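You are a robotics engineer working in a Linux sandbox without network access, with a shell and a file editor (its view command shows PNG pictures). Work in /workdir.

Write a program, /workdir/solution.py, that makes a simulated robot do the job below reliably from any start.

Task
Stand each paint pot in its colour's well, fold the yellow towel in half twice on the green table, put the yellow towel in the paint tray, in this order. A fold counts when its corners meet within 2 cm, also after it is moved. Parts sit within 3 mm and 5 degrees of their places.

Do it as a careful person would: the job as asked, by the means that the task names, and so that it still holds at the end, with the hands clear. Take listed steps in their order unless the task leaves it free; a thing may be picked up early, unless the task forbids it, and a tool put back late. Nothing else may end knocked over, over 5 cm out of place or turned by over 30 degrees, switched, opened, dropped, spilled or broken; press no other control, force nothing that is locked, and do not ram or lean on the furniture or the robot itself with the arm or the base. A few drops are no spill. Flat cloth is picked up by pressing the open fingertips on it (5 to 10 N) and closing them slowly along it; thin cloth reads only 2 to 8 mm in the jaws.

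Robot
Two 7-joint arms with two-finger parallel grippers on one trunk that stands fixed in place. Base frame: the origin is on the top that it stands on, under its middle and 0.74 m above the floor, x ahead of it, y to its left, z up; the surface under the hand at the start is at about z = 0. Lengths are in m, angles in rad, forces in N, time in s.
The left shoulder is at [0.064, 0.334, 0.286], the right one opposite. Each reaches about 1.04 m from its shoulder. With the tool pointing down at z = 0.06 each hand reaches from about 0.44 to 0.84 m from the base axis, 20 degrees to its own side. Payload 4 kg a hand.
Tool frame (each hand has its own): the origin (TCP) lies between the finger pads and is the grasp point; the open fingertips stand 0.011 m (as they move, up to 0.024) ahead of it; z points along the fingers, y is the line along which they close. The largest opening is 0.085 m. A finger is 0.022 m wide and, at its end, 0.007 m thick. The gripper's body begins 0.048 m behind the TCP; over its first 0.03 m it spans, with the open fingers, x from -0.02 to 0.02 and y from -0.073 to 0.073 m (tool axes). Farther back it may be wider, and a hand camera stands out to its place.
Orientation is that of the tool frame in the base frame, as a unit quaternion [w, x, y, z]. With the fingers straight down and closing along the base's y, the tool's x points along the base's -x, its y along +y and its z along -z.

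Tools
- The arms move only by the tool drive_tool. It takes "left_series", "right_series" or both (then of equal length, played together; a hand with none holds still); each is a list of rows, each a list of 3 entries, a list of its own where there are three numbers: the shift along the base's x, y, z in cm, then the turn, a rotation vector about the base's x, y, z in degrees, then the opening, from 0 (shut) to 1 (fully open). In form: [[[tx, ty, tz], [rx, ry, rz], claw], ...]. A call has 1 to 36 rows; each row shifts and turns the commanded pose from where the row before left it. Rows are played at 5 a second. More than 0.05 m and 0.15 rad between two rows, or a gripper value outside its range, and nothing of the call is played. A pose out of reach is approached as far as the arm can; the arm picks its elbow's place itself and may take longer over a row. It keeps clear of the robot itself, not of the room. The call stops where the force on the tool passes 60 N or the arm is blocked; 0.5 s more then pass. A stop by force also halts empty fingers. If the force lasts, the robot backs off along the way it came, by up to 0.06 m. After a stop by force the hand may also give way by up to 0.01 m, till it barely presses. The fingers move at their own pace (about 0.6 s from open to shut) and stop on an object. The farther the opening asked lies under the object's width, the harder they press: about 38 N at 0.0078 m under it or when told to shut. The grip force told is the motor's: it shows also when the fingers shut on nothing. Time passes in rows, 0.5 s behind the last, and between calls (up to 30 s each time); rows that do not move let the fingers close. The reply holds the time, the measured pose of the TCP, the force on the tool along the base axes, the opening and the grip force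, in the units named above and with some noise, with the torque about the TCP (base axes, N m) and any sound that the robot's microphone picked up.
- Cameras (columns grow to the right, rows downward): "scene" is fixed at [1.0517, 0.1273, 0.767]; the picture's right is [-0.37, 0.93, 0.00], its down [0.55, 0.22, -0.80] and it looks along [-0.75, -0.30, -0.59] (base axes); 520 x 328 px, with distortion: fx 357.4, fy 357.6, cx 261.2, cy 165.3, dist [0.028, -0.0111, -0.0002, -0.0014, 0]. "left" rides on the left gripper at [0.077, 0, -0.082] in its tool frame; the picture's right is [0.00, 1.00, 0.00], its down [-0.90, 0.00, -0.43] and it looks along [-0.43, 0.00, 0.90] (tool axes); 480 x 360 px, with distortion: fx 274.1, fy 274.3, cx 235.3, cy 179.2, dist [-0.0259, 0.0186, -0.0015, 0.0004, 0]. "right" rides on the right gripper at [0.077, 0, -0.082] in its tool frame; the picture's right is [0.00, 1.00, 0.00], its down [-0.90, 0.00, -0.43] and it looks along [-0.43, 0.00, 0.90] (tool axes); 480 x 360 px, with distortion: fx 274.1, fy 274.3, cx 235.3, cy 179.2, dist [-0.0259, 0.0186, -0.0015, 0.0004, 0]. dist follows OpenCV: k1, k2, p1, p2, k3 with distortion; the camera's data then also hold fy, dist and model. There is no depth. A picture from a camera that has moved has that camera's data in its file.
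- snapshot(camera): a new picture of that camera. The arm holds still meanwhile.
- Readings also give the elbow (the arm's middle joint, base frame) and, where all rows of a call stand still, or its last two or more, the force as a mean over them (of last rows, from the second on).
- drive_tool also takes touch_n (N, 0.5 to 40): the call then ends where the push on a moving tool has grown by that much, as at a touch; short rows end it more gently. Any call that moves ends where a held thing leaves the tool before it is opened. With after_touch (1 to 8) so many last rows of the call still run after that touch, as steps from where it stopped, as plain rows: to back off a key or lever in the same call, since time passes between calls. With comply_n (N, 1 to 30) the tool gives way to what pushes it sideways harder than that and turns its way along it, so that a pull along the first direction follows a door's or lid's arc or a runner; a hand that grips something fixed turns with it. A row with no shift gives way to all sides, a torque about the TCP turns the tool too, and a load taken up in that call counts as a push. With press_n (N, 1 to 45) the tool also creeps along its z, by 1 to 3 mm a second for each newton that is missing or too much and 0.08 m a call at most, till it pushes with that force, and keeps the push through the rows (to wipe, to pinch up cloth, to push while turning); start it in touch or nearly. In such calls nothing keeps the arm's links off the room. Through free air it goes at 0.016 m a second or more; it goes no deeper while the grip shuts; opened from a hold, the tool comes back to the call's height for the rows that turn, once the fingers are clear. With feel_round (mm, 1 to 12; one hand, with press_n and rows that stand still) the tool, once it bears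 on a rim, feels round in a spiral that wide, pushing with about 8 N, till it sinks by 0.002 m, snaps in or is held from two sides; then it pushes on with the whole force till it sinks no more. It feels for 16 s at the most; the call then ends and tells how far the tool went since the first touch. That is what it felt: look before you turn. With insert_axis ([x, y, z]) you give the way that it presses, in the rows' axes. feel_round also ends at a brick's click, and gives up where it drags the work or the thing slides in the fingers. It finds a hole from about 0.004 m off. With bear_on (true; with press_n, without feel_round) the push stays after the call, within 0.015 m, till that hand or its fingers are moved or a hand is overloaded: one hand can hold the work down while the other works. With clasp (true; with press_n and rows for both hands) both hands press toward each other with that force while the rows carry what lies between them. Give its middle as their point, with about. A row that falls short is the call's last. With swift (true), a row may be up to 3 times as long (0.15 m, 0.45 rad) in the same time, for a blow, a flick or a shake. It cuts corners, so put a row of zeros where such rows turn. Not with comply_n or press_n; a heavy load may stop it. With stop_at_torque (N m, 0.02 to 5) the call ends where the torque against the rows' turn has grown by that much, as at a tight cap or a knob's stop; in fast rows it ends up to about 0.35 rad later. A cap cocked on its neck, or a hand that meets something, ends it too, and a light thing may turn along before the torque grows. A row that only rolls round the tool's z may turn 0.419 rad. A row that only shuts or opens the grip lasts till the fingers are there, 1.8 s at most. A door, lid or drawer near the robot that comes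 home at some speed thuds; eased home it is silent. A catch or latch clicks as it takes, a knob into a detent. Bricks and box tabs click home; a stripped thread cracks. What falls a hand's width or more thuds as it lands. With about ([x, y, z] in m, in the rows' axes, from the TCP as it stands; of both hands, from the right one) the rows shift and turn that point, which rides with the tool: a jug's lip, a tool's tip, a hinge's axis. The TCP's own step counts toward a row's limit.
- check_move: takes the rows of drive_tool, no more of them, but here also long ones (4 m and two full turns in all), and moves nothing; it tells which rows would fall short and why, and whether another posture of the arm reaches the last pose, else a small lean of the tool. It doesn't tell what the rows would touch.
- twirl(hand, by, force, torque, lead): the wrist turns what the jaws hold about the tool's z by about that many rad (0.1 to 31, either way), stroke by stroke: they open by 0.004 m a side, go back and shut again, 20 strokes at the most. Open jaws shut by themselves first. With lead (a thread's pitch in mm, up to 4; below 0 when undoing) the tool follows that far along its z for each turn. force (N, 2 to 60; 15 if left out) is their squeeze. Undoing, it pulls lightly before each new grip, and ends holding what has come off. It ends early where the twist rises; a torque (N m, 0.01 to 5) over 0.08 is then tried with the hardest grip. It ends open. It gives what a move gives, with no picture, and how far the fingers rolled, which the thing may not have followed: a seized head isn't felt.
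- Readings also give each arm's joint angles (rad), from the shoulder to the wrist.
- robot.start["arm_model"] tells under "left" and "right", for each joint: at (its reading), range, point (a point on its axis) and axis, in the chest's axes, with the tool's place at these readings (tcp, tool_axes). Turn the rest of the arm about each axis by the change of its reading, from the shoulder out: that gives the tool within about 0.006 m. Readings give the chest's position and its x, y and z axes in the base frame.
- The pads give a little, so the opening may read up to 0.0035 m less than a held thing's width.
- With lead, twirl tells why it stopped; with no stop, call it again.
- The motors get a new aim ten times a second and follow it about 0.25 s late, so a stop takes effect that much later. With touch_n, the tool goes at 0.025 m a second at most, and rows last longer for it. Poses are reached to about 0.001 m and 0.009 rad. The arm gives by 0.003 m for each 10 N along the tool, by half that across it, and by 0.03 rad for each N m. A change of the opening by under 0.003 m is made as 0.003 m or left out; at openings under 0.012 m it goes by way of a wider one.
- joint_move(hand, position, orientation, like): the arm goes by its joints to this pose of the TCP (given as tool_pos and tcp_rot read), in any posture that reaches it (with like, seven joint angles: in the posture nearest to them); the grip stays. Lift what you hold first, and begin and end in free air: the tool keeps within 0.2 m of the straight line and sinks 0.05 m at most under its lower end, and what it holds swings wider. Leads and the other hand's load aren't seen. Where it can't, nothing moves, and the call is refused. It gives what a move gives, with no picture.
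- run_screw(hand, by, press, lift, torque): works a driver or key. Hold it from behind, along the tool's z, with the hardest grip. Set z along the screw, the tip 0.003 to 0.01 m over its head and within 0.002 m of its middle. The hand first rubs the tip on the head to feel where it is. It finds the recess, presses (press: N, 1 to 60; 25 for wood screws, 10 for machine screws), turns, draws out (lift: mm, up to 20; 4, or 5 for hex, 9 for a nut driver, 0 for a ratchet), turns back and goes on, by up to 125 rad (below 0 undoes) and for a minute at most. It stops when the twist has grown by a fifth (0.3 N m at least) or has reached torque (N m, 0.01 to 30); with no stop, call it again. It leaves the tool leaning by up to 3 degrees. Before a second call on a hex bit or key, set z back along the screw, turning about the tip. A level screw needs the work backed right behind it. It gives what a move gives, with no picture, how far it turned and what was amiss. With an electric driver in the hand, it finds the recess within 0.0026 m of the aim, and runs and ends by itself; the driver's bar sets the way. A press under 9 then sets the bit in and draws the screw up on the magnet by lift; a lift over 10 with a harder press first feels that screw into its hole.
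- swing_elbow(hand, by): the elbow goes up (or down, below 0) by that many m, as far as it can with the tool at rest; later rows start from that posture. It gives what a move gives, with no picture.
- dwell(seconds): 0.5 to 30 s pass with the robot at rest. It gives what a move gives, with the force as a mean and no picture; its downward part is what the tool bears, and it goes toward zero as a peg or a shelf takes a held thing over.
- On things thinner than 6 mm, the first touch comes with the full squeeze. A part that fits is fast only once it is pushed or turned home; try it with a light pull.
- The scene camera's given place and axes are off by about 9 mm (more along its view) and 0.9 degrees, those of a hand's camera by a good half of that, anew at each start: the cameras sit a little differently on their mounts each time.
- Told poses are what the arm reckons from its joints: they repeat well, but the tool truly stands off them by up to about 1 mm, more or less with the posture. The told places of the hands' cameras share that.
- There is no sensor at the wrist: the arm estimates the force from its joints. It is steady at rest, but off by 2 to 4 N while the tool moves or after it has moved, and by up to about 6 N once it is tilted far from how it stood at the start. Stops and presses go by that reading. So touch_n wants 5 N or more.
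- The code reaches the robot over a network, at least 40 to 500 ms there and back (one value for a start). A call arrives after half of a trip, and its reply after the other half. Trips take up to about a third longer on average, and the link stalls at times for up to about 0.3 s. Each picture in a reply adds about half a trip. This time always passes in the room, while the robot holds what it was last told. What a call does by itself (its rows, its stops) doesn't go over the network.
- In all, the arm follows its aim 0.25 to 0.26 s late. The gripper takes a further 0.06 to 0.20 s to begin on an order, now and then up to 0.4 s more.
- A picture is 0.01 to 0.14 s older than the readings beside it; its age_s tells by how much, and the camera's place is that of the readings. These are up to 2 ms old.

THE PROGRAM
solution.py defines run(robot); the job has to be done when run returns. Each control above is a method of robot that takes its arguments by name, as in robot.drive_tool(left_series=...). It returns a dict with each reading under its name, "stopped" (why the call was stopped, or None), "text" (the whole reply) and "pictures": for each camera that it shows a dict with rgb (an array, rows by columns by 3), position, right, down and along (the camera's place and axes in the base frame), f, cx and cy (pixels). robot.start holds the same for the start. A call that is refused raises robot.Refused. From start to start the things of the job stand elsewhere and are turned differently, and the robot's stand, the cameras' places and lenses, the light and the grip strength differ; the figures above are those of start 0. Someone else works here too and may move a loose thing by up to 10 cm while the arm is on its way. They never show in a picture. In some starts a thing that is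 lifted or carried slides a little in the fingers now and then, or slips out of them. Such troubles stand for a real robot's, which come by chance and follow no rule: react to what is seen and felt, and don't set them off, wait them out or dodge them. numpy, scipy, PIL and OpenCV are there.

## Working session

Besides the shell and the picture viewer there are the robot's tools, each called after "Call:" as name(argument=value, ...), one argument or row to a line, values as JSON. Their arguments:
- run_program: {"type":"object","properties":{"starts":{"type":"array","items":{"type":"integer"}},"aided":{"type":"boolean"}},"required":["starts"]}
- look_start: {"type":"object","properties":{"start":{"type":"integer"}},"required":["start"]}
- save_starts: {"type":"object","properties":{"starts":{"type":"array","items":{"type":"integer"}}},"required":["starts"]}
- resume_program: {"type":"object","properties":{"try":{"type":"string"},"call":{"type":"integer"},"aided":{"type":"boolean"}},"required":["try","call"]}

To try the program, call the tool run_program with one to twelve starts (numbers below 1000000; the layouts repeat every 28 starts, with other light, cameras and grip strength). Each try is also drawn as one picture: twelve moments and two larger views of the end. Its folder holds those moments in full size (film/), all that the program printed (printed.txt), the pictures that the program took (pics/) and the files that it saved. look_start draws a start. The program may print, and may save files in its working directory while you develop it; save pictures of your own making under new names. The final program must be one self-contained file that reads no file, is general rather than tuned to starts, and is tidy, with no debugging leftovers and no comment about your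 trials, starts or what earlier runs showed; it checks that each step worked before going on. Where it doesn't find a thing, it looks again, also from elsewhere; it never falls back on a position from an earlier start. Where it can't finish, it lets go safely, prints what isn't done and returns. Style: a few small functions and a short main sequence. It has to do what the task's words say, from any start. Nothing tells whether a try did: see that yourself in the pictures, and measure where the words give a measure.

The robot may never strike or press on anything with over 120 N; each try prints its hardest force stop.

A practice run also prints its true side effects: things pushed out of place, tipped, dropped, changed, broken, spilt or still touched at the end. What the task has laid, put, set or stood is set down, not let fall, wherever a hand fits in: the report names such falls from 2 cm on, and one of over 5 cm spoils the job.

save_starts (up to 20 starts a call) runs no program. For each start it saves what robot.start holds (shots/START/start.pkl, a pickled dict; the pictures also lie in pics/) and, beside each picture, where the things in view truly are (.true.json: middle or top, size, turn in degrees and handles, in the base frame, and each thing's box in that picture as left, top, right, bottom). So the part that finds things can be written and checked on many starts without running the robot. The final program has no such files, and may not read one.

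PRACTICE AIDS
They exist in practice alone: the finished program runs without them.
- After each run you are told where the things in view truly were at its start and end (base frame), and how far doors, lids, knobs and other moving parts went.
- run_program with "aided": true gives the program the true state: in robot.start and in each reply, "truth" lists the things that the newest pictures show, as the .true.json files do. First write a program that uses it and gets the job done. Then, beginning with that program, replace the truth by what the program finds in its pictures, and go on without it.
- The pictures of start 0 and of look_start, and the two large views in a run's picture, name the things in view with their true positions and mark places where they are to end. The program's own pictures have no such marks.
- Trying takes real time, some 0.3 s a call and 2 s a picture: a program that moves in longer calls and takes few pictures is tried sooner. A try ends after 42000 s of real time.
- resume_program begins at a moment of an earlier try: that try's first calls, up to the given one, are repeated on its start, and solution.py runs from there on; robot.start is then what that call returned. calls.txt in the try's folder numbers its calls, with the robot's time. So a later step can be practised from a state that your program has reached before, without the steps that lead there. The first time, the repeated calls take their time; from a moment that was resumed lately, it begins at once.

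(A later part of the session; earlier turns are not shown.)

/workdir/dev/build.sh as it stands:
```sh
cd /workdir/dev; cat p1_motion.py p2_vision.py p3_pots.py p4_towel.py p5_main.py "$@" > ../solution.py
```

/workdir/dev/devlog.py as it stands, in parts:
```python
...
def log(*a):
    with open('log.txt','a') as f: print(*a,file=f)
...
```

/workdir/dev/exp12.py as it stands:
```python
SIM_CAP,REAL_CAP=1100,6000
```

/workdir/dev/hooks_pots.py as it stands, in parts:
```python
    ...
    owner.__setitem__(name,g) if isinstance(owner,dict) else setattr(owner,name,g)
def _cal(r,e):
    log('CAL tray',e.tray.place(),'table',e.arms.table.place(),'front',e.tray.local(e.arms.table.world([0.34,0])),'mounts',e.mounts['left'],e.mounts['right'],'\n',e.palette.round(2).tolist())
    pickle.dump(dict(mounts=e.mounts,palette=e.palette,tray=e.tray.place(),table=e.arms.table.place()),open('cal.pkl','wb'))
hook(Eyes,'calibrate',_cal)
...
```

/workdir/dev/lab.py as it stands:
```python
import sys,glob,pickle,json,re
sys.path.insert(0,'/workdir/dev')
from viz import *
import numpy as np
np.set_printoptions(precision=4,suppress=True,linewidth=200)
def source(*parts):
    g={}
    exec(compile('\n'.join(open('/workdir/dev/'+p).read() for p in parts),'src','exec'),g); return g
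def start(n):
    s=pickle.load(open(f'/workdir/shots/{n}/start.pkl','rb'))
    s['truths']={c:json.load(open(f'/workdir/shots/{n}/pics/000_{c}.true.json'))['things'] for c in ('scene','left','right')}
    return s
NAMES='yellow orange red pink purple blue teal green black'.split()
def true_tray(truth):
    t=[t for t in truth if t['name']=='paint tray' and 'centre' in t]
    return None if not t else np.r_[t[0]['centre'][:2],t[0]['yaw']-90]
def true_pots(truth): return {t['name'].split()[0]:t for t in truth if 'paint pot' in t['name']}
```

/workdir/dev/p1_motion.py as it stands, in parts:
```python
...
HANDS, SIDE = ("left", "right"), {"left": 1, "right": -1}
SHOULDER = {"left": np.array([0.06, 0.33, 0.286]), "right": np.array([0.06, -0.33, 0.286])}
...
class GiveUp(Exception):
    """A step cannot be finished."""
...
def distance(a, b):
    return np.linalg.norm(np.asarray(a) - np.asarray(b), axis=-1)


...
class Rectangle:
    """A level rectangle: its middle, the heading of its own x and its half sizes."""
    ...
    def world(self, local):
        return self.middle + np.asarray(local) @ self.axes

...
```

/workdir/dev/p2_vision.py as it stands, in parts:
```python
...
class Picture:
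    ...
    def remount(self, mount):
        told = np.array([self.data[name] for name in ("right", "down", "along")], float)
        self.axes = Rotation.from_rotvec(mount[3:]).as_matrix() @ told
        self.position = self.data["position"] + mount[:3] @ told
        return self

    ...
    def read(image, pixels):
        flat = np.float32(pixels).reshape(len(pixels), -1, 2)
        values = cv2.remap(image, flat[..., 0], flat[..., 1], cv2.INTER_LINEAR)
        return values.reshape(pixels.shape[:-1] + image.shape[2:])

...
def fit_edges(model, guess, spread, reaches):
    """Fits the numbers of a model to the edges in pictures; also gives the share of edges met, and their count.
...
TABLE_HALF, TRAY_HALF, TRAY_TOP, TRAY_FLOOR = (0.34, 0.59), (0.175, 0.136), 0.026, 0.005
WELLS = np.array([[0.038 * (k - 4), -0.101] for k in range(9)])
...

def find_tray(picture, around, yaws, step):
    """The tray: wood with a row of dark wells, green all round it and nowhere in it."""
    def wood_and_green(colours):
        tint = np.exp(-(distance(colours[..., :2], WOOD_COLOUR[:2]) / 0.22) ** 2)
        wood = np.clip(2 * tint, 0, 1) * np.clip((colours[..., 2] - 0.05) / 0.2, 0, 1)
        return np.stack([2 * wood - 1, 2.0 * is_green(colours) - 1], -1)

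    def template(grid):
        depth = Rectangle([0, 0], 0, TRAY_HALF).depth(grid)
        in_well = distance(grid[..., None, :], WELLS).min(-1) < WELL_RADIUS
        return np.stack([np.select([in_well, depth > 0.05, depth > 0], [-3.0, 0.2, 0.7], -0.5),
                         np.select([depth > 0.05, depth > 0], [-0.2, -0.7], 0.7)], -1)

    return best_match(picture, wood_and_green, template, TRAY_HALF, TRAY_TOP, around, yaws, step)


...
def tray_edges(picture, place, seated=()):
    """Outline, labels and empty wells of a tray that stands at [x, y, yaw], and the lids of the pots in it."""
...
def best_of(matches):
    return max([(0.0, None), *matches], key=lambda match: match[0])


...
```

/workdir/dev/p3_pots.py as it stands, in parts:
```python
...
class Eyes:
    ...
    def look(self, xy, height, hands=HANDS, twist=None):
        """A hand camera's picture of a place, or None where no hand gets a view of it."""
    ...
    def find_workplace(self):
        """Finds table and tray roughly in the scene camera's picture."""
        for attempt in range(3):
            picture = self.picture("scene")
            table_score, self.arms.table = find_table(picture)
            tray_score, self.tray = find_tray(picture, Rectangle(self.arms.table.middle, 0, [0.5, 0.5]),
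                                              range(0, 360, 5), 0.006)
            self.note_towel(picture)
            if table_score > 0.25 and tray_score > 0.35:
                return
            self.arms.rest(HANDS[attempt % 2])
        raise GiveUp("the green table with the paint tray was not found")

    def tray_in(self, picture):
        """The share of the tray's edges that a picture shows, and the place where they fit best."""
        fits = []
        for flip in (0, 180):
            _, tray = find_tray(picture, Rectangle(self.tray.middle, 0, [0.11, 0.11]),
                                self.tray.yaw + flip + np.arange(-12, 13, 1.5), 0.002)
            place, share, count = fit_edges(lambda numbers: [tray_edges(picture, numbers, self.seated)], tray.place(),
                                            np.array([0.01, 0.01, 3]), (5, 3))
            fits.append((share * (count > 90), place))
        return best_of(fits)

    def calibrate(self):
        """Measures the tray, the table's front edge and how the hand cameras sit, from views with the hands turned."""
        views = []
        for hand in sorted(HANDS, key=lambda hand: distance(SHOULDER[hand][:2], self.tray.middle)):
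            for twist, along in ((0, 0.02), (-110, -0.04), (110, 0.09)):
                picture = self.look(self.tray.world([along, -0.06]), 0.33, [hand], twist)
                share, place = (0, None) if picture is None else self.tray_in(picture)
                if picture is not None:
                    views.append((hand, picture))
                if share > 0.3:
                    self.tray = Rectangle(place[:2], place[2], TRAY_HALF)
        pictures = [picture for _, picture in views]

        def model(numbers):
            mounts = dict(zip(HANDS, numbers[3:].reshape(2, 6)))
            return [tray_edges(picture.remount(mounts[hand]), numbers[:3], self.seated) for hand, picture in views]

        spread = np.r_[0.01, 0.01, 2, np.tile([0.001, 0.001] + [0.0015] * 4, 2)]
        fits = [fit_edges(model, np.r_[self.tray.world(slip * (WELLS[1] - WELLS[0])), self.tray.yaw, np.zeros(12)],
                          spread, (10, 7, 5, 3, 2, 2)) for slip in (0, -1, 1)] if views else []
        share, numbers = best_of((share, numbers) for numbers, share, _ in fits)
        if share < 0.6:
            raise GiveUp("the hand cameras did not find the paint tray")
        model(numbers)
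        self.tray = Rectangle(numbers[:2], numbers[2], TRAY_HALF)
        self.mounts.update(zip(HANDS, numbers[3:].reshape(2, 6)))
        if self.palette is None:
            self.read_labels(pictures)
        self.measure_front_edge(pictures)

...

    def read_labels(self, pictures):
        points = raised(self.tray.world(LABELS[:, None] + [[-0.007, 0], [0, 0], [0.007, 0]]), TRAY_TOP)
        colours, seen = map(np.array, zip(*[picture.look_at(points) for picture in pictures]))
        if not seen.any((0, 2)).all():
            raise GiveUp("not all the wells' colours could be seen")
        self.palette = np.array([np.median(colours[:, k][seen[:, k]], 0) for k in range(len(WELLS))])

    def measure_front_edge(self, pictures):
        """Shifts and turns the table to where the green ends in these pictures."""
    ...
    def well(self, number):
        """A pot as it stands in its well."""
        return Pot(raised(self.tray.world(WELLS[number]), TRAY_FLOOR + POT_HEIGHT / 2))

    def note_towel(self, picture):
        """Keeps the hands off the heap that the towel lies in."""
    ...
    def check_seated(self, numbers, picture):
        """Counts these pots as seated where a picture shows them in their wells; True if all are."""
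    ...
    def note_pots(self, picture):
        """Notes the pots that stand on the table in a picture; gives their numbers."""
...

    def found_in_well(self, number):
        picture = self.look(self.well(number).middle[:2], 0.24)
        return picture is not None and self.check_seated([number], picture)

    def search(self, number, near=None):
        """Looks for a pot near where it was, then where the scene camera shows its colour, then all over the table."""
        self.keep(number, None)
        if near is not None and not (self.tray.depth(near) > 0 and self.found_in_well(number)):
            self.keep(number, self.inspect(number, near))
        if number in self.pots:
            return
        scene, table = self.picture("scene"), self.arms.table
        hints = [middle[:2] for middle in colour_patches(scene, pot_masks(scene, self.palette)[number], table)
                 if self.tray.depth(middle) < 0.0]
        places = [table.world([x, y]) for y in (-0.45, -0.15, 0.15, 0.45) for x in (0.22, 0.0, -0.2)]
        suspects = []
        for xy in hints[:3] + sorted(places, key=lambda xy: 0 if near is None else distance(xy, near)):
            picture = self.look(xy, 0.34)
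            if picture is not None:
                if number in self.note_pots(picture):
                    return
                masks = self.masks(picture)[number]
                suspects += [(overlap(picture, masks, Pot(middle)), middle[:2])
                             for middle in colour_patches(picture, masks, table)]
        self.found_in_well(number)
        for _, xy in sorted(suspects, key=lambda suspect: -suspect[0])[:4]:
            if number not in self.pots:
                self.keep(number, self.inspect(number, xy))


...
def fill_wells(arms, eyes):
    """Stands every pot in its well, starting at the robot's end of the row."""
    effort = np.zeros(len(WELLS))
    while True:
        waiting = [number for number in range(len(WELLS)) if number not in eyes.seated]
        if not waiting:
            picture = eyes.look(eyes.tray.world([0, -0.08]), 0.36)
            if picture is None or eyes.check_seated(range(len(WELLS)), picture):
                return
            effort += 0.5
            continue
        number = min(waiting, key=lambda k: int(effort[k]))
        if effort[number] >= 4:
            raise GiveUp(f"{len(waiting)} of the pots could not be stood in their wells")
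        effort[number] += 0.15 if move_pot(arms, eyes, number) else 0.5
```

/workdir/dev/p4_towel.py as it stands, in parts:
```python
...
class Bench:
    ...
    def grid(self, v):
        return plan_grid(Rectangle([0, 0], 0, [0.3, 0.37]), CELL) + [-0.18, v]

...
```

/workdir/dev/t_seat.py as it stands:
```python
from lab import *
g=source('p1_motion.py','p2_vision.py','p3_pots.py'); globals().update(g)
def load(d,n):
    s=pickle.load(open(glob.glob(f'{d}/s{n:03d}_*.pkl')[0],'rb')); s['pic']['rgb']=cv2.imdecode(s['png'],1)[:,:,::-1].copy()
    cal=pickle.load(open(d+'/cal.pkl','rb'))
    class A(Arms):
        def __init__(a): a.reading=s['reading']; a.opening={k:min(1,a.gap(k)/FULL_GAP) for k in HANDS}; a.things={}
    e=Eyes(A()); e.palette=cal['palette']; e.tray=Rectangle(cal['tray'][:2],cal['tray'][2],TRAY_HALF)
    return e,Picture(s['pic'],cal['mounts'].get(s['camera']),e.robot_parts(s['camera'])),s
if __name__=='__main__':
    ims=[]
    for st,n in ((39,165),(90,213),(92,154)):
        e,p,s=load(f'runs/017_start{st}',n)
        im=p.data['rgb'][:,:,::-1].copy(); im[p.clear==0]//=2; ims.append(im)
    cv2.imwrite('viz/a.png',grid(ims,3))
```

```bash
cd /workdir; sed -n '38,111p' runs/017_start90/log.txt | cut -c1-150 | grep -v "^\[.*t=" | head -50; sed -n '308,420p' runs/017_start90/log.txt | grep -E "MOVED|PLAN|SEARCH|CONFIRM|LOWER" | cut -c1-200
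```

```text
SEARCH black None
[25] snap scene 
[27] snap right 
NOTED [('green', np.float64(1.7))]
[34] snap right 
NOTED [('purple', np.float64(1.8)), ('orange', np.float64(1.1))]
[37] snap right 
NOTED [('teal', np.float64(1.2)), ('purple', np.float64(0.2)), ('pink', np.float64(1.6)), ('red', np.float64(1.7)), ('yellow', np.float64(1.2))]
[40] snap right 
NOTED [('teal', np.float64(1.1)), ('blue', np.float64(2.0)), ('purple', np.float64(1.8)), ('pink', np.float64(2.9)), ('red', np.float64(0.8))]
[42] snap right 
NOTED [('green', np.float64(0.7)), ('teal', np.float64(1.9)), ('purple', np.float64(0.8)), ('pink', np.float64(2.3)), ('red', np.float64(2.6)), ('yell
[44] snap right 
NOTED [('green', np.float64(2.0)), ('purple', np.float64(3.1)), ('pink', np.float64(3.2)), ('red', np.float64(4.8)), ('yellow', np.float64(2.7))]
[46] snap right 
NOTED [('teal', np.float64(2.5)), ('blue', np.float64(1.7)), ('purple', np.float64(3.1)), ('red', np.float64(3.8))]
[49] snap right 
NOTED [('teal', np.float64(2.9)), ('blue', np.float64(2.4)), ('purple', np.float64(2.9)), ('orange', np.float64(2.2))]
[51] snap right 
NOTED [('orange', np.float64(3.1))]
[54] snap right 
NOTED []
[56] snap right 
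NOTED []
[60] snap left 
NOTED []
[62] snap left 
NOTED []
[64] snap left 
NOTED []
[66] snap left 
NOTED []
[68] snap left 
  edges 3 [  0.5623   0.298  -45.3261] share 0.98 147
TRAY True [  0.5623   0.298  -45.3261]
  seat score 0.16 [0.3889 0.3365 0.0285]
SEATED [0] False []
[70] snap left 
INSPECT black [0.6093 0.0561] None true [ 0.178 -0.316  0.024  0.   ]
[72] snap left 
[75] snap left 
INSPECT black [ 0.0926 -0.0328] None true [ 0.178 -0.316  0.024  0.   ]
[77] snap left 
INSPECT black [ 0.1161 -0.0443] None true [ 0.178 -0.316  0.024  0.   ]
[79] snap left 
[81] snap left 
INSPECT black [-0.051   0.0642] None true [ 0.178 -0.316  0.024  0.   ]
MOVED black False [ 0.178 -0.316  0.024  0.   ] t=236
CONFIRM yellow True [ 0.0048 -0.0953  0.0235] [0. 0. 1.] true [ 0.006 -0.095  0.024  0.   ]
LOWER True [  0.599    0.1214   0.0572 134.504    0.2182   0.    ] [ 0.0008  0.0001 -0.0002 -0.044   0.0545 -0.2387]
MOVED yellow True [0.599 0.122 0.029 0.   ] t=460
PLAN green (np.float64(8.9), 'left', array([ -0.075,  -0.07 ,   0.051, 120.   , -24.   ,   0.   ]), array([  0.414,   0.307,   0.056, 134.584, -24.   ,   0.   ]), array([0., 0., 1.]))
CONFIRM green True [-0.0782 -0.0668  0.0235] [0. 0. 1.] true [-0.077 -0.066  0.024  0.   ]
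LOWER True [  0.4132   0.3066   0.056  134.584  -24.6394   0.    ] [-0.0002  0.      0.0001 -0.1051 -0.1458  0.0077]
MOVED green True [0.41  0.31  0.029 0.   ] t=482
SEARCH yellow None
MOVED yellow False [0.599 0.122 0.029 0.   ] t=561
```

```bash
cd /workdir; python3 - <<'E'
p='dev/p2_vision.py'; s=open(p).read()
s=s.replace('''def find_tray(picture, around, yaws, step):
    """The tray: wood with a row of dark wells, green all round it and nowhere in it."""''','''def find_tray(picture, around, yaws, step, seated):
    """The tray: wood with a row of dark wells, green all round it and nowhere in it; pots may hide the seated wells."""''')
s=s.replace('''        return np.stack([np.select([in_well, depth > 0.05, depth > 0], [-3.0, 0.2, 0.7], -0.5),
                         np.select([depth > 0.05, depth > 0], [-0.2, -0.7], 0.7)], -1)
''','''        hidden = distance(grid[..., None, :], WELLS[list(seated)]).min(-1, initial=1) < 0.025
        return np.stack([np.select([hidden, in_well, depth > 0.05, depth > 0], [0, -3.0, 0.2, 0.7], -0.5),
                         np.select([hidden, depth > 0.05, depth > 0], [0, -0.2, -0.7], 0.7)], -1)
''')
open(p,'w').write(s)
p='dev/p3_pots.py'; s=open(p).read()
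s=s.replace("range(0, 360, 5), 0.006)","range(0, 360, 5), 0.006, self.seated)")
a=s.index("    def tray_in("); b=s.index("    def read_labels(")
s=s[:a]+'''    def tray_in(self, picture):
        """The share of the tray's edges that a picture shows, and the place where they fit best."""
        around = Rectangle(self.tray.middle, 0, [0.11, 0.11])
        trays = [find_tray(picture, around, self.tray.yaw + flip + np.arange(-12, 13, 1.5), 0.002, self.seated)[1]
                 for flip in (0, 180)]
        fits = [fit_edges(lambda numbers: [tray_edges(picture, numbers, self.seated)], tray.place(),
                          np.array([0.01, 0.01, 3]), (5, 3)) for tray in trays + [self.tray]]
        return best_of((share * (count > 90), place) for place, share, count in fits)

    def calibrate(self):
        """Measures the tray, the table's front edge and how the hand cameras sit; False if the tray was not seen."""
        views, guesses = [], [self.tray.place()]
        for hand in sorted(HANDS, key=lambda hand: distance(SHOULDER[hand][:2], self.tray.middle)):
            for twist, along in ((0, 0.02), (-110, -0.04), (110, 0.09)):
                picture = self.look(self.tray.world([along, -0.06]), 0.33, [hand], twist)
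                share, place = (0, None) if picture is None else self.tray_in(picture)
                if picture is not None:
                    views.append((hand, picture))
                if share > 0.3:
                    self.tray = Rectangle(place[:2], place[2], TRAY_HALF)
        pictures = [picture for _, picture in views]

        def model(numbers):
            mounts = dict(zip(HANDS, numbers[3:].reshape(2, 6)))
            return [tray_edges(picture.remount(mounts[hand]), numbers[:3], self.seated) for hand, picture in views]

        guesses += [np.r_[self.tray.world(slip * (WELLS[1] - WELLS[0])), self.tray.yaw] for slip in (0, -1, 1)]
        spread = np.r_[0.01, 0.01, 2, np.tile([0.001, 0.001] + [0.0015] * 4, 2)]
        fits = [fit_edges(model, np.r_[guess, np.zeros(12)], spread, (10, 7, 5, 3, 2, 2)) for guess in guesses if views]
        share, numbers = best_of((share, numbers) for numbers, share, _ in fits)
        if share < 0.8:
            return False
        model(numbers)
        self.tray = Rectangle(numbers[:2], numbers[2], TRAY_HALF)
        self.mounts.update(zip(HANDS, numbers[3:].reshape(2, 6)))
        if self.palette is None:
            self.read_labels(pictures)
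        self.measure_front_edge(pictures)
        return True

    def survey(self):
        """Finds table, tray and towel, and the pots that are in view meanwhile."""
        for attempt in range(3):
            if attempt or self.tray is None:
                self.find_workplace()
            if self.calibrate():
                break
        else:
            raise GiveUp("the hand cameras did not find the paint tray")
        heap = self.arms.things["towel"]
        picture = self.look(heap[:, :2].mean(0), 0.4) if len(heap) else None
        if picture is not None:
            self.note_towel(picture)
            self.note_pots(picture)

'''+s[b:]
s=s.replace('''    def found_in_well(self, number):
        picture = self.look(self.well(number).middle[:2], 0.24)
        return picture is not None and self.check_seated([number], picture)
''','''    def found_in_wells(self, numbers):
        picture = self.look(self.tray.world(WELLS[numbers].mean(0)), 0.23 + 0.015 * len(numbers))
        return picture is not None and self.check_seated(numbers, picture)
''')
s=s.replace("self.found_in_well(number)","self.found_in_wells([number])")
a=s.index("        waiting = [number for number in range(len(WELLS))"); b=s.index("        number = min(waiting")
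s=s[:a]+'''        if len(eyes.seated) == len(WELLS):
            eyes.found_in_wells([5, 6, 7, 8])
            eyes.found_in_wells([0, 1, 2, 3, 4])
        waiting = [number for number in range(len(WELLS)) if number not in eyes.seated]
        if not waiting:
            return
'''+s[b:]
open(p,'w').write(s)
p='dev/hooks_pots.py'; s=open(p).read()
s=s.replace("def _cal(r,e):\n","def _cal(r,e):\n    if not r: return log('CAL failed')\n")
open(p,'w').write(s)
E
cat > dev/t_recal.py <<'E'
from t_seat import *
import time
for st,seated in ((61,{0,1,2,3}),(29,{0,1,2,3})):
    d=f'runs/017_start{st}'; L=open(d+'/log.txt').read().split('\n')
    idx=[i for i,l in enumerate(L) if l.startswith('CAL tray')]
    for i in idx[2:4]:
        snaps=[int(l[1:l.index(']')]) for l in L[:i] if l.startswith('[') and 'snap' in l][-7:]
        for n in snaps:
            s=pickle.load(open(glob.glob(f'{d}/s{n:03d}_*.pkl')[0],'rb'))
            if s['camera']=='scene':
                cal=pickle.load(open(d+'/cal.pkl','rb')); cal['mounts']['scene']=np.zeros(6)
            e,p,s=load(d,n); e.seated=seated if i==idx[2] else seated|{5}; t=true_tray(s['truth'])
            if s['camera']=='scene':
                sc,tr=find_tray(p,Rectangle([.16,-.2],0,[.5,.5]),range(0,360,5),.006,e.seated); print(st,n,'scene',round(sc,2),tr.place(),t)
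            else:
                e.tray=Rectangle([.35,.1],0,TRAY_HALF); print(st,n,s['camera'],e.tray_in(p),t)
E
python3 dev/t_recal.py
```

```text
61 177 scene 0.68 [0.304 0.1   0.   ] None
61 180 left (np.float64(0.9711191335740073), array([0.307 , 0.103 , 0.9034])) [0.306 0.103 1.   ]
61 183 left (np.float64(0.9430604982206405), array([0.3072, 0.1027, 0.9194])) [0.306 0.103 1.   ]
61 186 left (np.float64(0.919831223628692), array([0.3075, 0.1033, 0.6856])) [0.306 0.103 1.   ]
61 190 right (np.float64(0.904), array([0.3061, 0.1024, 1.0827])) [0.306 0.103 1.   ]
61 193 right (np.float64(0.9733333333333334), array([0.3063, 0.1017, 1.194 ])) [0.306 0.103 1.   ]
61 195 right (np.float64(0.9310344827586207), array([0.3066, 0.1021, 1.0435])) [0.306 0.103 1.   ]
61 231 scene 0.65 [0.31  0.088 0.   ] None
61 234 left (np.float64(0.9563492063492064), array([ 0.3174,  0.0964, -0.5032])) [0.316 0.096 0.   ]
61 237 left (np.float64(0.9190283400809717), array([ 0.3174,  0.096 , -0.5213])) [0.316 0.096 0.   ]
61 240 left (np.float64(0.9014778325123153), array([ 0.3176,  0.0964, -0.619 ])) [0.316 0.096 0.   ]
61 244 right (np.float64(0.8986175115207373), array([ 0.3164,  0.0955, -0.3291])) [0.316 0.096 0.   ]
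61 247 right (np.float64(0.9653679653679653), array([ 0.3163,  0.0952, -0.2159])) [0.316 0.096 0.   ]
61 249 right (np.float64(0.92), array([ 0.3169,  0.0952, -0.3051])) [0.316 0.096 0.   ]
29 173 scene 0.71 [0.2734 0.087  5.    ] None
29 176 left (np.float64(0.9700374531835206), array([0.2961, 0.0938, 2.4592])) [0.296 0.094 2.   ]
29 179 left (np.float64(0.9357142857142857), array([0.2964, 0.0943, 2.4217])) [0.296 0.094 2.   ]
29 182 left (np.float64(0.9217391304347826), array([0.2964, 0.0939, 2.4115])) [0.296 0.094 2.   ]
29 186 right (np.float64(0.9246031746031746), array([0.297 , 0.0943, 2.1996])) [0.296 0.094 2.   ]
29 189 right (np.float64(0.9744680851063829), array([0.297 , 0.0939, 2.2652])) [0.296 0.094 2.   ]
29 191 right (np.float64(0.9361702127659575), array([0.2968, 0.0945, 2.2019])) [0.296 0.094 2.   ]
29 227 scene 0.72 [0.286 0.088 0.   ] None
29 230 left (np.float64(0.9446640316205533), array([0.3042, 0.0898, 1.2457])) [0.304 0.09  1.   ]
29 233 left (np.float64(0.9186991869918699), array([0.3045, 0.09  , 1.1737])) [0.304 0.09  1.   ]
29 236 left (np.float64(0.8984771573604061), array([0.3046, 0.0896, 1.2101])) [0.304 0.09  1.   ]
29 240 right (np.float64(0.9136363636363637), array([0.305 , 0.0904, 0.9798])) [0.304 0.09  1.   ]
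29 243 right (np.float64(0.9707112970711297), array([0.3052, 0.0899, 1.0449])) [0.304 0.09  1.   ]
29 245 right (np.float64(0.9077669902912622), array([0.3052, 0.0905, 0.9889])) [0.304 0.09  1.   ]
```

```bash
cd /workdir; for d in runs/017_start*; do grep -m1 "edges 15" $d/log.txt | cut -c1-70; done; sh dev/build.sh devlog.py exp12.py hooks_pots.py hooks_towel.py; cat dev/hooks_towel.py; cat dev/devlog.py; (time NOPOTS=1 python3 dev/faket.py 1 6 11 8 12) 2>&1 | tail -22 | cut -c1-200
```

```text
  edges 15 [ 0.2863  0.11   -0.1215] share 0.97 2025
  edges 15 [ 0.286   0.1093 -0.0796] share 0.98 2016
  edges 15 [ 0.2858  0.1605 -0.0799] share 0.95 2028
  edges 15 [0.286  0.5111 0.2843] share 0.97 2127
  edges 15 [ 0.2861  0.1105 -0.0026] share 0.98 2005
  edges 15 [ 0.2865  0.1093 -0.0153] share 0.98 1991
  edges 15 [0.2854 0.1093 0.1428] share 0.94 2044
  edges 15 [ 0.2865  0.5095 -0.006 ] share 0.96 2132
  edges 15 [  0.5635   0.2987 -45.3896] share 0.81 2025
  edges 15 [0.2861 0.5101 0.3706] share 0.88 2075
  edges 15 [ 0.2865  0.1095 -0.0259] share 0.97 2018
  edges 15 [0.2854 0.1101 0.0439] share 0.98 2010

BENCH=None
def tc():
    t=SPY.thing('yellow towel') if SPY.truth else None
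    if t is None or 'own_corners' not in t: return None
    c=np.array(t['own_corners']); return np.c_[BENCH.edge.local(c),c[:,2]]
def tshow(label):
    c=tc()
    if c is None: log('T',label,'none'); return
    d=lambda i,j:int(round(1000*distance(c[i],c[j])))
    log('T',label,'t=%.0f'%SPY.last['clock'],(1000*c).round().astype(int).tolist(),'01 32:',d(0,1),d(3,2),'03 12:',d(0,3),d(1,2),'diag',d(0,2),d(1,3),'top',SPY.thing('yellow towel')['top_z'])
def peek(label,cams=('scene',)):
    if not SPY.start.get('truth'): return
    old=SPY.tag; SPY.tag=label
    for c in cams: SPY.snapshot(camera=c)
    SPY.tag=old; tshow(label)
def _init(r,b,a,e):
    global BENCH
    BENCH=b; log('BENCH',b.edge.place(),'towel_v',b.towel_v); pickle.dump(dict(edge=b.edge.place(),mounts=e.mounts,tray=e.tray.place()),open('bench.pkl','wb'))
hook(Bench,'__init__',_init)
def _tag(name):
    def f(*a,**k): SPY.tag=name; log('>>',name,[x for x in a if isinstance(x,(int,float))],k or '')
    return f
for _n in ('pull_apart','draw_over_edge','bring_to_edge','first_fold','second_fold','into_tray','towel_in_tray'): hook(globals(),_n,None,_tag(_n))
def _survey(o,b):
    box=o.box(); tshow('survey '+SPY.tag)
    log('OUTLINE share %.2f'%o.share,'box',box.place().round(3),(2*box.half).round(3),'folded',o.is_folded(1),o.is_folded(2),'hems %.0f'%b.hems,'over',[round(float(o.overhang(v)),3) for v in o.end(box)[:,1]+[-.025,.025]],'clean',[(int(e.yaw),bool(o.has_clean_hem(e))) for e in (best_end(o),o.box(best_end(o).yaw+180))]+[bool(o.hangs_lengthwise())] if o.share>.6 else '')
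hook(Bench,'survey',_survey)
hook(Bench,'slide',lambda r,b,s:log('SLIDE',r,np.array(s)[:,[0,-1]].round(3).tolist()))
def _scoop(b,*a,**k): SPY.tag='scoop'
hook(Bench,'scoop',lambda r,b,o,i,l,*x:(log("SCOOPED",list(b.cameras.values()),b.depths.round(3),[(b.tips(h).round(3).tolist(),b.arms.gap(h)) for h in HANDS]),peek('scooped',HANDS)),_scoop)
hook(Bench,'corners_ahead',lambda r,b,w:(log('AHEAD',r[0].round(3).tolist(),r[1],'tips',[b.tips(h).round(3).tolist() for h in HANDS]),tshow('ahead'),peek('ahead')),lambda b,w:setattr(SPY,'tag','ahead'))
hook(Bench,'release',None,lambda b,w:(log('RELEASE',w,[(b.tips(h).round(3).tolist(),b.arms.gap(h)) for h in HANDS]),peek('release',HANDS+('scene',))))
def _lead(r,b,*stops,**k):
    if abs(stops[-1][0]-0.035)<1e-9 or stops[-1][2]>0.26: peek('hang')
hook(Bench,'lead',_lead)
hook(Bench,'put_down',None,lambda b:log('PUT DOWN',traceback.format_exc()[-500:]))
hook(globals(),'towel_in_tray',lambda o,e:(log('IN TRAY',o and (round(o.share,2),o.box().place().round(3),(2*o.box().half).round(3))),tshow('tray')))
class TimeUp(BaseException): pass
CAP=[1e9]
def _cap(*a,**k):
    if SPY.last['clock']>CAP[0] or time.time()-_T0>REAL_CAP: raise TimeUp()
hook(Bench,'survey',None,_cap); hook(globals(),'move_pot',None,_cap)
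_run=run
def run(robot):
    global SPY
    SPY=Spy(robot); CAP[0]=SPY.last['clock']+SIM_CAP
    try: _run(SPY)
    except TimeUp: print('time up'); log('TIMEUP')
    except Exception: log(traceback.format_exc()); print(traceback.format_exc()[-400:])
    if BENCH and tc() is not None: c=tc(); print('t=%.0f'%SPY.last['clock'],'spread %.0f'%(1000*max(distance(a,b) for a in c for b in c)))

# ---------------------------------------------------------------- DEV ONLY
import os, time, pickle, re, traceback
np.set_printoptions(precision=4,suppress=True,linewidth=200)
_T0=time.time()
try: START=int(re.search(r'start(\d+)',os.getcwd()).group(1))
except Exception: START=-1
def log(*a):
    with open('log.txt','a') as f: print(*a,file=f)
class Spy:
    """logs every call and keeps pictures with the truth"""
    def __init__(s,robot):
        s._r=robot; s.start=robot.start; s.Refused=robot.Refused; s.truth=robot.start.get('truth'); s.n=0; s.last=dict(robot.start); s.tag=''
    def __getattr__(s,name):
        def call(**kw):
            rep=getattr(s._r,name)(**kw); s.n+=1
            if rep.get('truth'): s.truth=rep['truth']
            s.last.update({k:v for k,v in rep.items() if k not in('pictures','truth')})
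            if name=='snapshot':
                p=rep['pictures'][kw['camera']]
                pickle.dump(dict(pic={k:v for k,v in p.items() if k!='rgb'},png=cv2.imencode('.png',p['rgb'][:,:,::-1])[1],truth=rep.get('truth'),reading={k:v for k,v in s.last.items() if k not in ('pictures','truth','arm_model')},camera=kw['camera'],tag=s.tag),open('s%03d_%s.pkl'%(s.n,kw['camera']),'wb'))
                log('[%d] snap'%s.n,kw['camera'],s.tag)
            elif name=='drive_tool':
                for h in HANDS:
                    if h+'_series' in kw:
                        log('[%d] t=%.1f r=%.0f'%(s.n,rep['clock'],time.time()-_T0),h[0].upper(),len(kw[h+'_series']),{k:v for k,v in kw.items() if 'series' not in k} or '',rep[h+'_tool_pos'],'F',rep[h+'_force'],'gap',rep[h+'_finger_gap'],'q',np.round(rep[h+'_joint angles'],1).tolist(),(rep['stopped'] or '')[:110],[str(v)[:120] for k,v in rep.items() if 'reach' in k or 'sound' in k or 'micro' in k] or '')
            return rep
        return call
    def thing(s,name):
        t=[t for t in s.truth if t['name']==name and 'centre' in t]
        return t[0] if t else None
    def show(s,label=''):
        t=s.thing('yellow towel')
        if t is None: log('TOWEL not in view'); return None
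        c=np.array(t['own_corners'])
        log('TOWEL',label,c.tolist(),'open',t['lies_open'],'top',t['top_z'],'sides',np.round([np.linalg.norm(c[i]-c[(i+1)%4]) for i in range(4)],3),'diag',np.round([np.linalg.norm(c[0]-c[2]),np.linalg.norm(c[1]-c[3])],3),{k:v for k,v in t.items() if k not in('name','own_corners','lies_open','top_z','box','corners')})
        return c
def true_world(arms,truth):
    tr=[t for t in truth if t['name']=='paint tray' and 'centre' in t][0]
    tray=Rectangle(tr['centre'][:2],tr['yaw']-90,[0.175,0.136])
    arms.table=Rectangle(tray.world([-0.135,-0.31]),tray.yaw,[0.34,0.59])
    for t in truth:
        if 'pot' in t['name']: arms.things[t['name']]=balls_along(t['centre'][:2]+[0.012],t['centre'][:2]+[0.033],2,0.02)
    return tray
t=217 spread 247
1 clock 217 pics 47 cpu 37 slides 5 mishaps 0 off [0.1, 0.1, 0.1, 0.2, 0.2, 0.3, 0.3, 0.4, 0.4]
t=226 spread 247
6 clock 226 pics 47 cpu 33 slides 5 mishaps 0 off [0.2, 0.3, 0.3, 0.3, 0.3, 0.3, 0.3, 0.4, 0.4]
t=218 spread 247
11 clock 218 pics 47 cpu 38 slides 5 mishaps 0 off [0.4, 0.3, 0.2, 0.2, 0.2, 0.3, 0.4, 0.5, 0.7]
t=231 spread 247
8 clock 231 pics 47 cpu 48 slides 5 mishaps 0 off [0.3, 0.3, 0.3, 0.2, 0.2, 0.2, 0.2, 0.2, 0.2]
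t=225 spread 247
12 clock 225 pics 47 cpu 33 slides 5 mishaps 0 off [0.2, 0.2, 0.3, 0.3, 0.4, 0.4, 0.5, 0.5, 0.6]

real	3m9.091s
user	3m1.875s
sys	0m7.616s
```

```bash
cd /workdir; sed -i 's/        if share < 0.8:/        if share < 0.6:/' dev/p3_pots.py; sh dev/build.sh devlog.py exp12.py hooks_pots.py hooks_towel.py; tail -30 dev/fakep.py | cut -c1-200; (time timeout 550 python3 dev/faket.py 3) 2>&1 | tail -8 | cut -c1-200
```

```text
        if camera!='scene':
            pose=s.pose(camera); A=m.tool_axes(pose); d.update(position=pose[:3]+A@[0.077,0,-0.082],right=A@[0,1,0],down=A@m.unit(np.array([-.9026,0,-.4305])),along=A@m.unit(np.array([-.4305,0,.9026])
        pic=m.Picture(d,s.mount[camera]); im=np.zeros_like(d['rgb']); im[:]=(60,55,52)
        def poly(P,c):
            P=P[(P-pic.position)@pic.axes[2]>0.02]
            if len(P)>2: cv2.fillConvexPoly(im,cv2.convexHull(np.int32(pic.pixels(P)*16)),tuple(map(float,c)),cv2.LINE_AA,4)
        G=m.plan_grid(s.table,0.01)
        for i in range(0,68,17):
            for j in range(0,118,20): poly(m.raised(s.table.world(G[i:i+18,j:j+21].reshape(-1,2)),0),(100,140,126))
        poly(np.vstack([m.raised(s.tray.corners(),z) for z in(0,0.026)]),(215,190,140)); ring=m.direction(np.arange(0,360,10))
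        for k in range(9):
            poly(m.raised(s.tray.world(m.Rectangle(m.LABELS[k],0,m.LABEL_HALF).corners()),0.026),RGB[k]); poly(m.raised(s.tray.world(m.WELLS[k]+ring*m.WELL_RADIUS),0.026),(70,50,30))
        s.draw_towel(poly)
        for k,P in sorted(s.pots.items(),key=lambda a:-np.linalg.norm(a[1].middle-pic.position)):
            R=P.ring(36); parts=[(np.vstack([P.rim(z,0.015,R) for z in((0.021 if abs(P.middle[2]-.0285)<.001 else 0),0.037)]),RGB[k]*0.5+35),(np.vstack([P.rim(z,0.017,R) for z in(0.037,0.047)]),RGB[k]
            up=(pic.position-P.middle)@P.axis
            for Q,c in parts[::1 if up>0.0135 else -1]: poly(Q,c)
            if up>0.0235: poly(P.rim(0.047,0.017,R),RGB[k])
            if up<-0.0235: poly(P.rim(0,0.015,R),RGB[k]*0.4+20)
        d['rgb']=cv2.GaussianBlur(im,(0,0),0.6)
        return dict(stopped=None,pictures={camera:d},truth=s.truth())
    def draw_towel(s,poly): poly(np.vstack([s.m.raised(s.heap[:2]+0.1*s.m.direction(np.arange(0,360,10)),0),[[*s.heap[:2],0.06]]]),(200,180,85))
    def dwell(s,seconds): return dict(s.r,pictures={})
DROP=float(os.environ.get('DROP',0))
if __name__=='__main__':
    for n in sys.argv[1:]:
        d=f'/tmp/fake_start{n}'; os.system(f'rm -rf {d}; mkdir -p {d}'); os.chdir(d); t0=time.time()
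        spec=importlib.util.spec_from_file_location('sol','/workdir/solution.py');mod=importlib.util.module_from_spec(spec);spec.loader.exec_module(mod)
        f=Fake(int(n)%28,mod); mod.run(f)
        print(n,'clock %.0f pics %d cpu %.0f'%(f.r['clock'],f.pics,time.time()-t0),'off',[round(1000*float(np.linalg.norm(f.tray.local(f.pots[k].middle)-mod.WELLS[k])),1) for k in range(9)],flush=True
Not done: the pots and the towel; 1 of the pots could not be stood in their wells.
3 clock 667 pics 174 cpu 78 slides 0 mishaps 0 off [0.9, 0.7, 0.4, 5.3, 0.4, 0.7, 0.6, 0.5, 0.4]

real	1m18.401s
user	1m17.411s
sys	0m1.462s
```

```bash
cd /workdir; grep -E "HELD|MOVED|SEATED|LOWER|seat score" /tmp/fake_start3/log.txt | cut -c1-170 | sed -n '14,44p'
```

```text
SEATED [2] True [0, 1, 2]
MOVED teal True [0.2096 0.0087 0.0286 0.    ] t=110
HELD [0.0039 0.     0.0279] [-0.2079  0.     -0.9781] -> [-0.0037  0.0008  0.0082] [-0.0687  0.0057  0.0172]
LOWER True [  0.2561   0.0098   0.0632 179.9711 -16.0616   0.3383] [ 0.     -0.0001 -0.003  -0.0001 -0.0001  0.0002]
  seat score 0.48 [0.2504 0.009  0.0285]
SEATED [3] False [0, 1, 2]
  seat score 0.38 [0.2544 0.0094 0.0285]
SEATED [3] False [0, 1, 2]
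  seat score 0.10 [0.2436 0.0032 0.0285]
SEATED [3] False [0, 1, 2]
MOVED blue False [0.2532 0.0095 0.0296 4.    ] t=184
  seat score 0.14 [0.2474 0.0094 0.0285]
SEATED [3] False [0, 1, 2]
MOVED blue False [0.2532 0.0095 0.0296 4.    ] t=241
HELD [0.     0.     0.0283] [ 0.  0. -1.] -> [-0.0001  0.0004 -0.0008] [0.0081 0.0026 0.    ]
LOWER True [  0.2845   0.0094   0.056  180.1575   0.467    0.1504] [ 0.0001  0.     -0.003  -0.0002 -0.0001 -0.    ]
  seat score 0.44 [0.2845 0.0091 0.0285]
SEATED [4] True [0, 1, 2, 4]
MOVED purple True [0.2857 0.0093 0.0286 0.    ] t=261
HELD [0.0075 0.     0.0267] [-0.4067  0.     -0.9135] -> [-0.0004  0.     -0.0003] [ 0.0055  0.0055 -0.0024]
LOWER True [  0.3259   0.0088   0.0555 179.95   -23.6544   0.3441] [-0.     -0.0001 -0.003  -0.      0.0003  0.0003]
  seat score 0.31 [0.3216 0.0082 0.0285]
SEATED [5] True [0, 1, 2, 4, 5]
MOVED pink True [0.3235 0.0085 0.0286 0.    ] t=283
HELD [-0.      0.      0.0283] [-0.  0. -1.] -> [-0.0001  0.0005 -0.0008] [0.0073 0.0021 0.    ]
LOWER True [  0.3606   0.0095   0.056  180.016    0.4206   0.1203] [ 0.      0.0001 -0.003  -0.0004  0.0001 -0.0004]
  seat score 0.45 [0.3605 0.0093 0.0285]
SEATED [6] True [0, 1, 2, 4, 5, 6]
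MOVED red True [0.3617 0.0095 0.0286 0.    ] t=302
HELD [0.     0.     0.0283] [-0.  0. -1.] -> [-0.0001  0.0005 -0.0008] [0.0079 0.002  0.    ]
LOWER True [  0.3987   0.0096   0.056  180.104    0.4526   0.1139] [-0.0001 -0.0001 -0.003  -0.0003  0.0003  0.0003]
```

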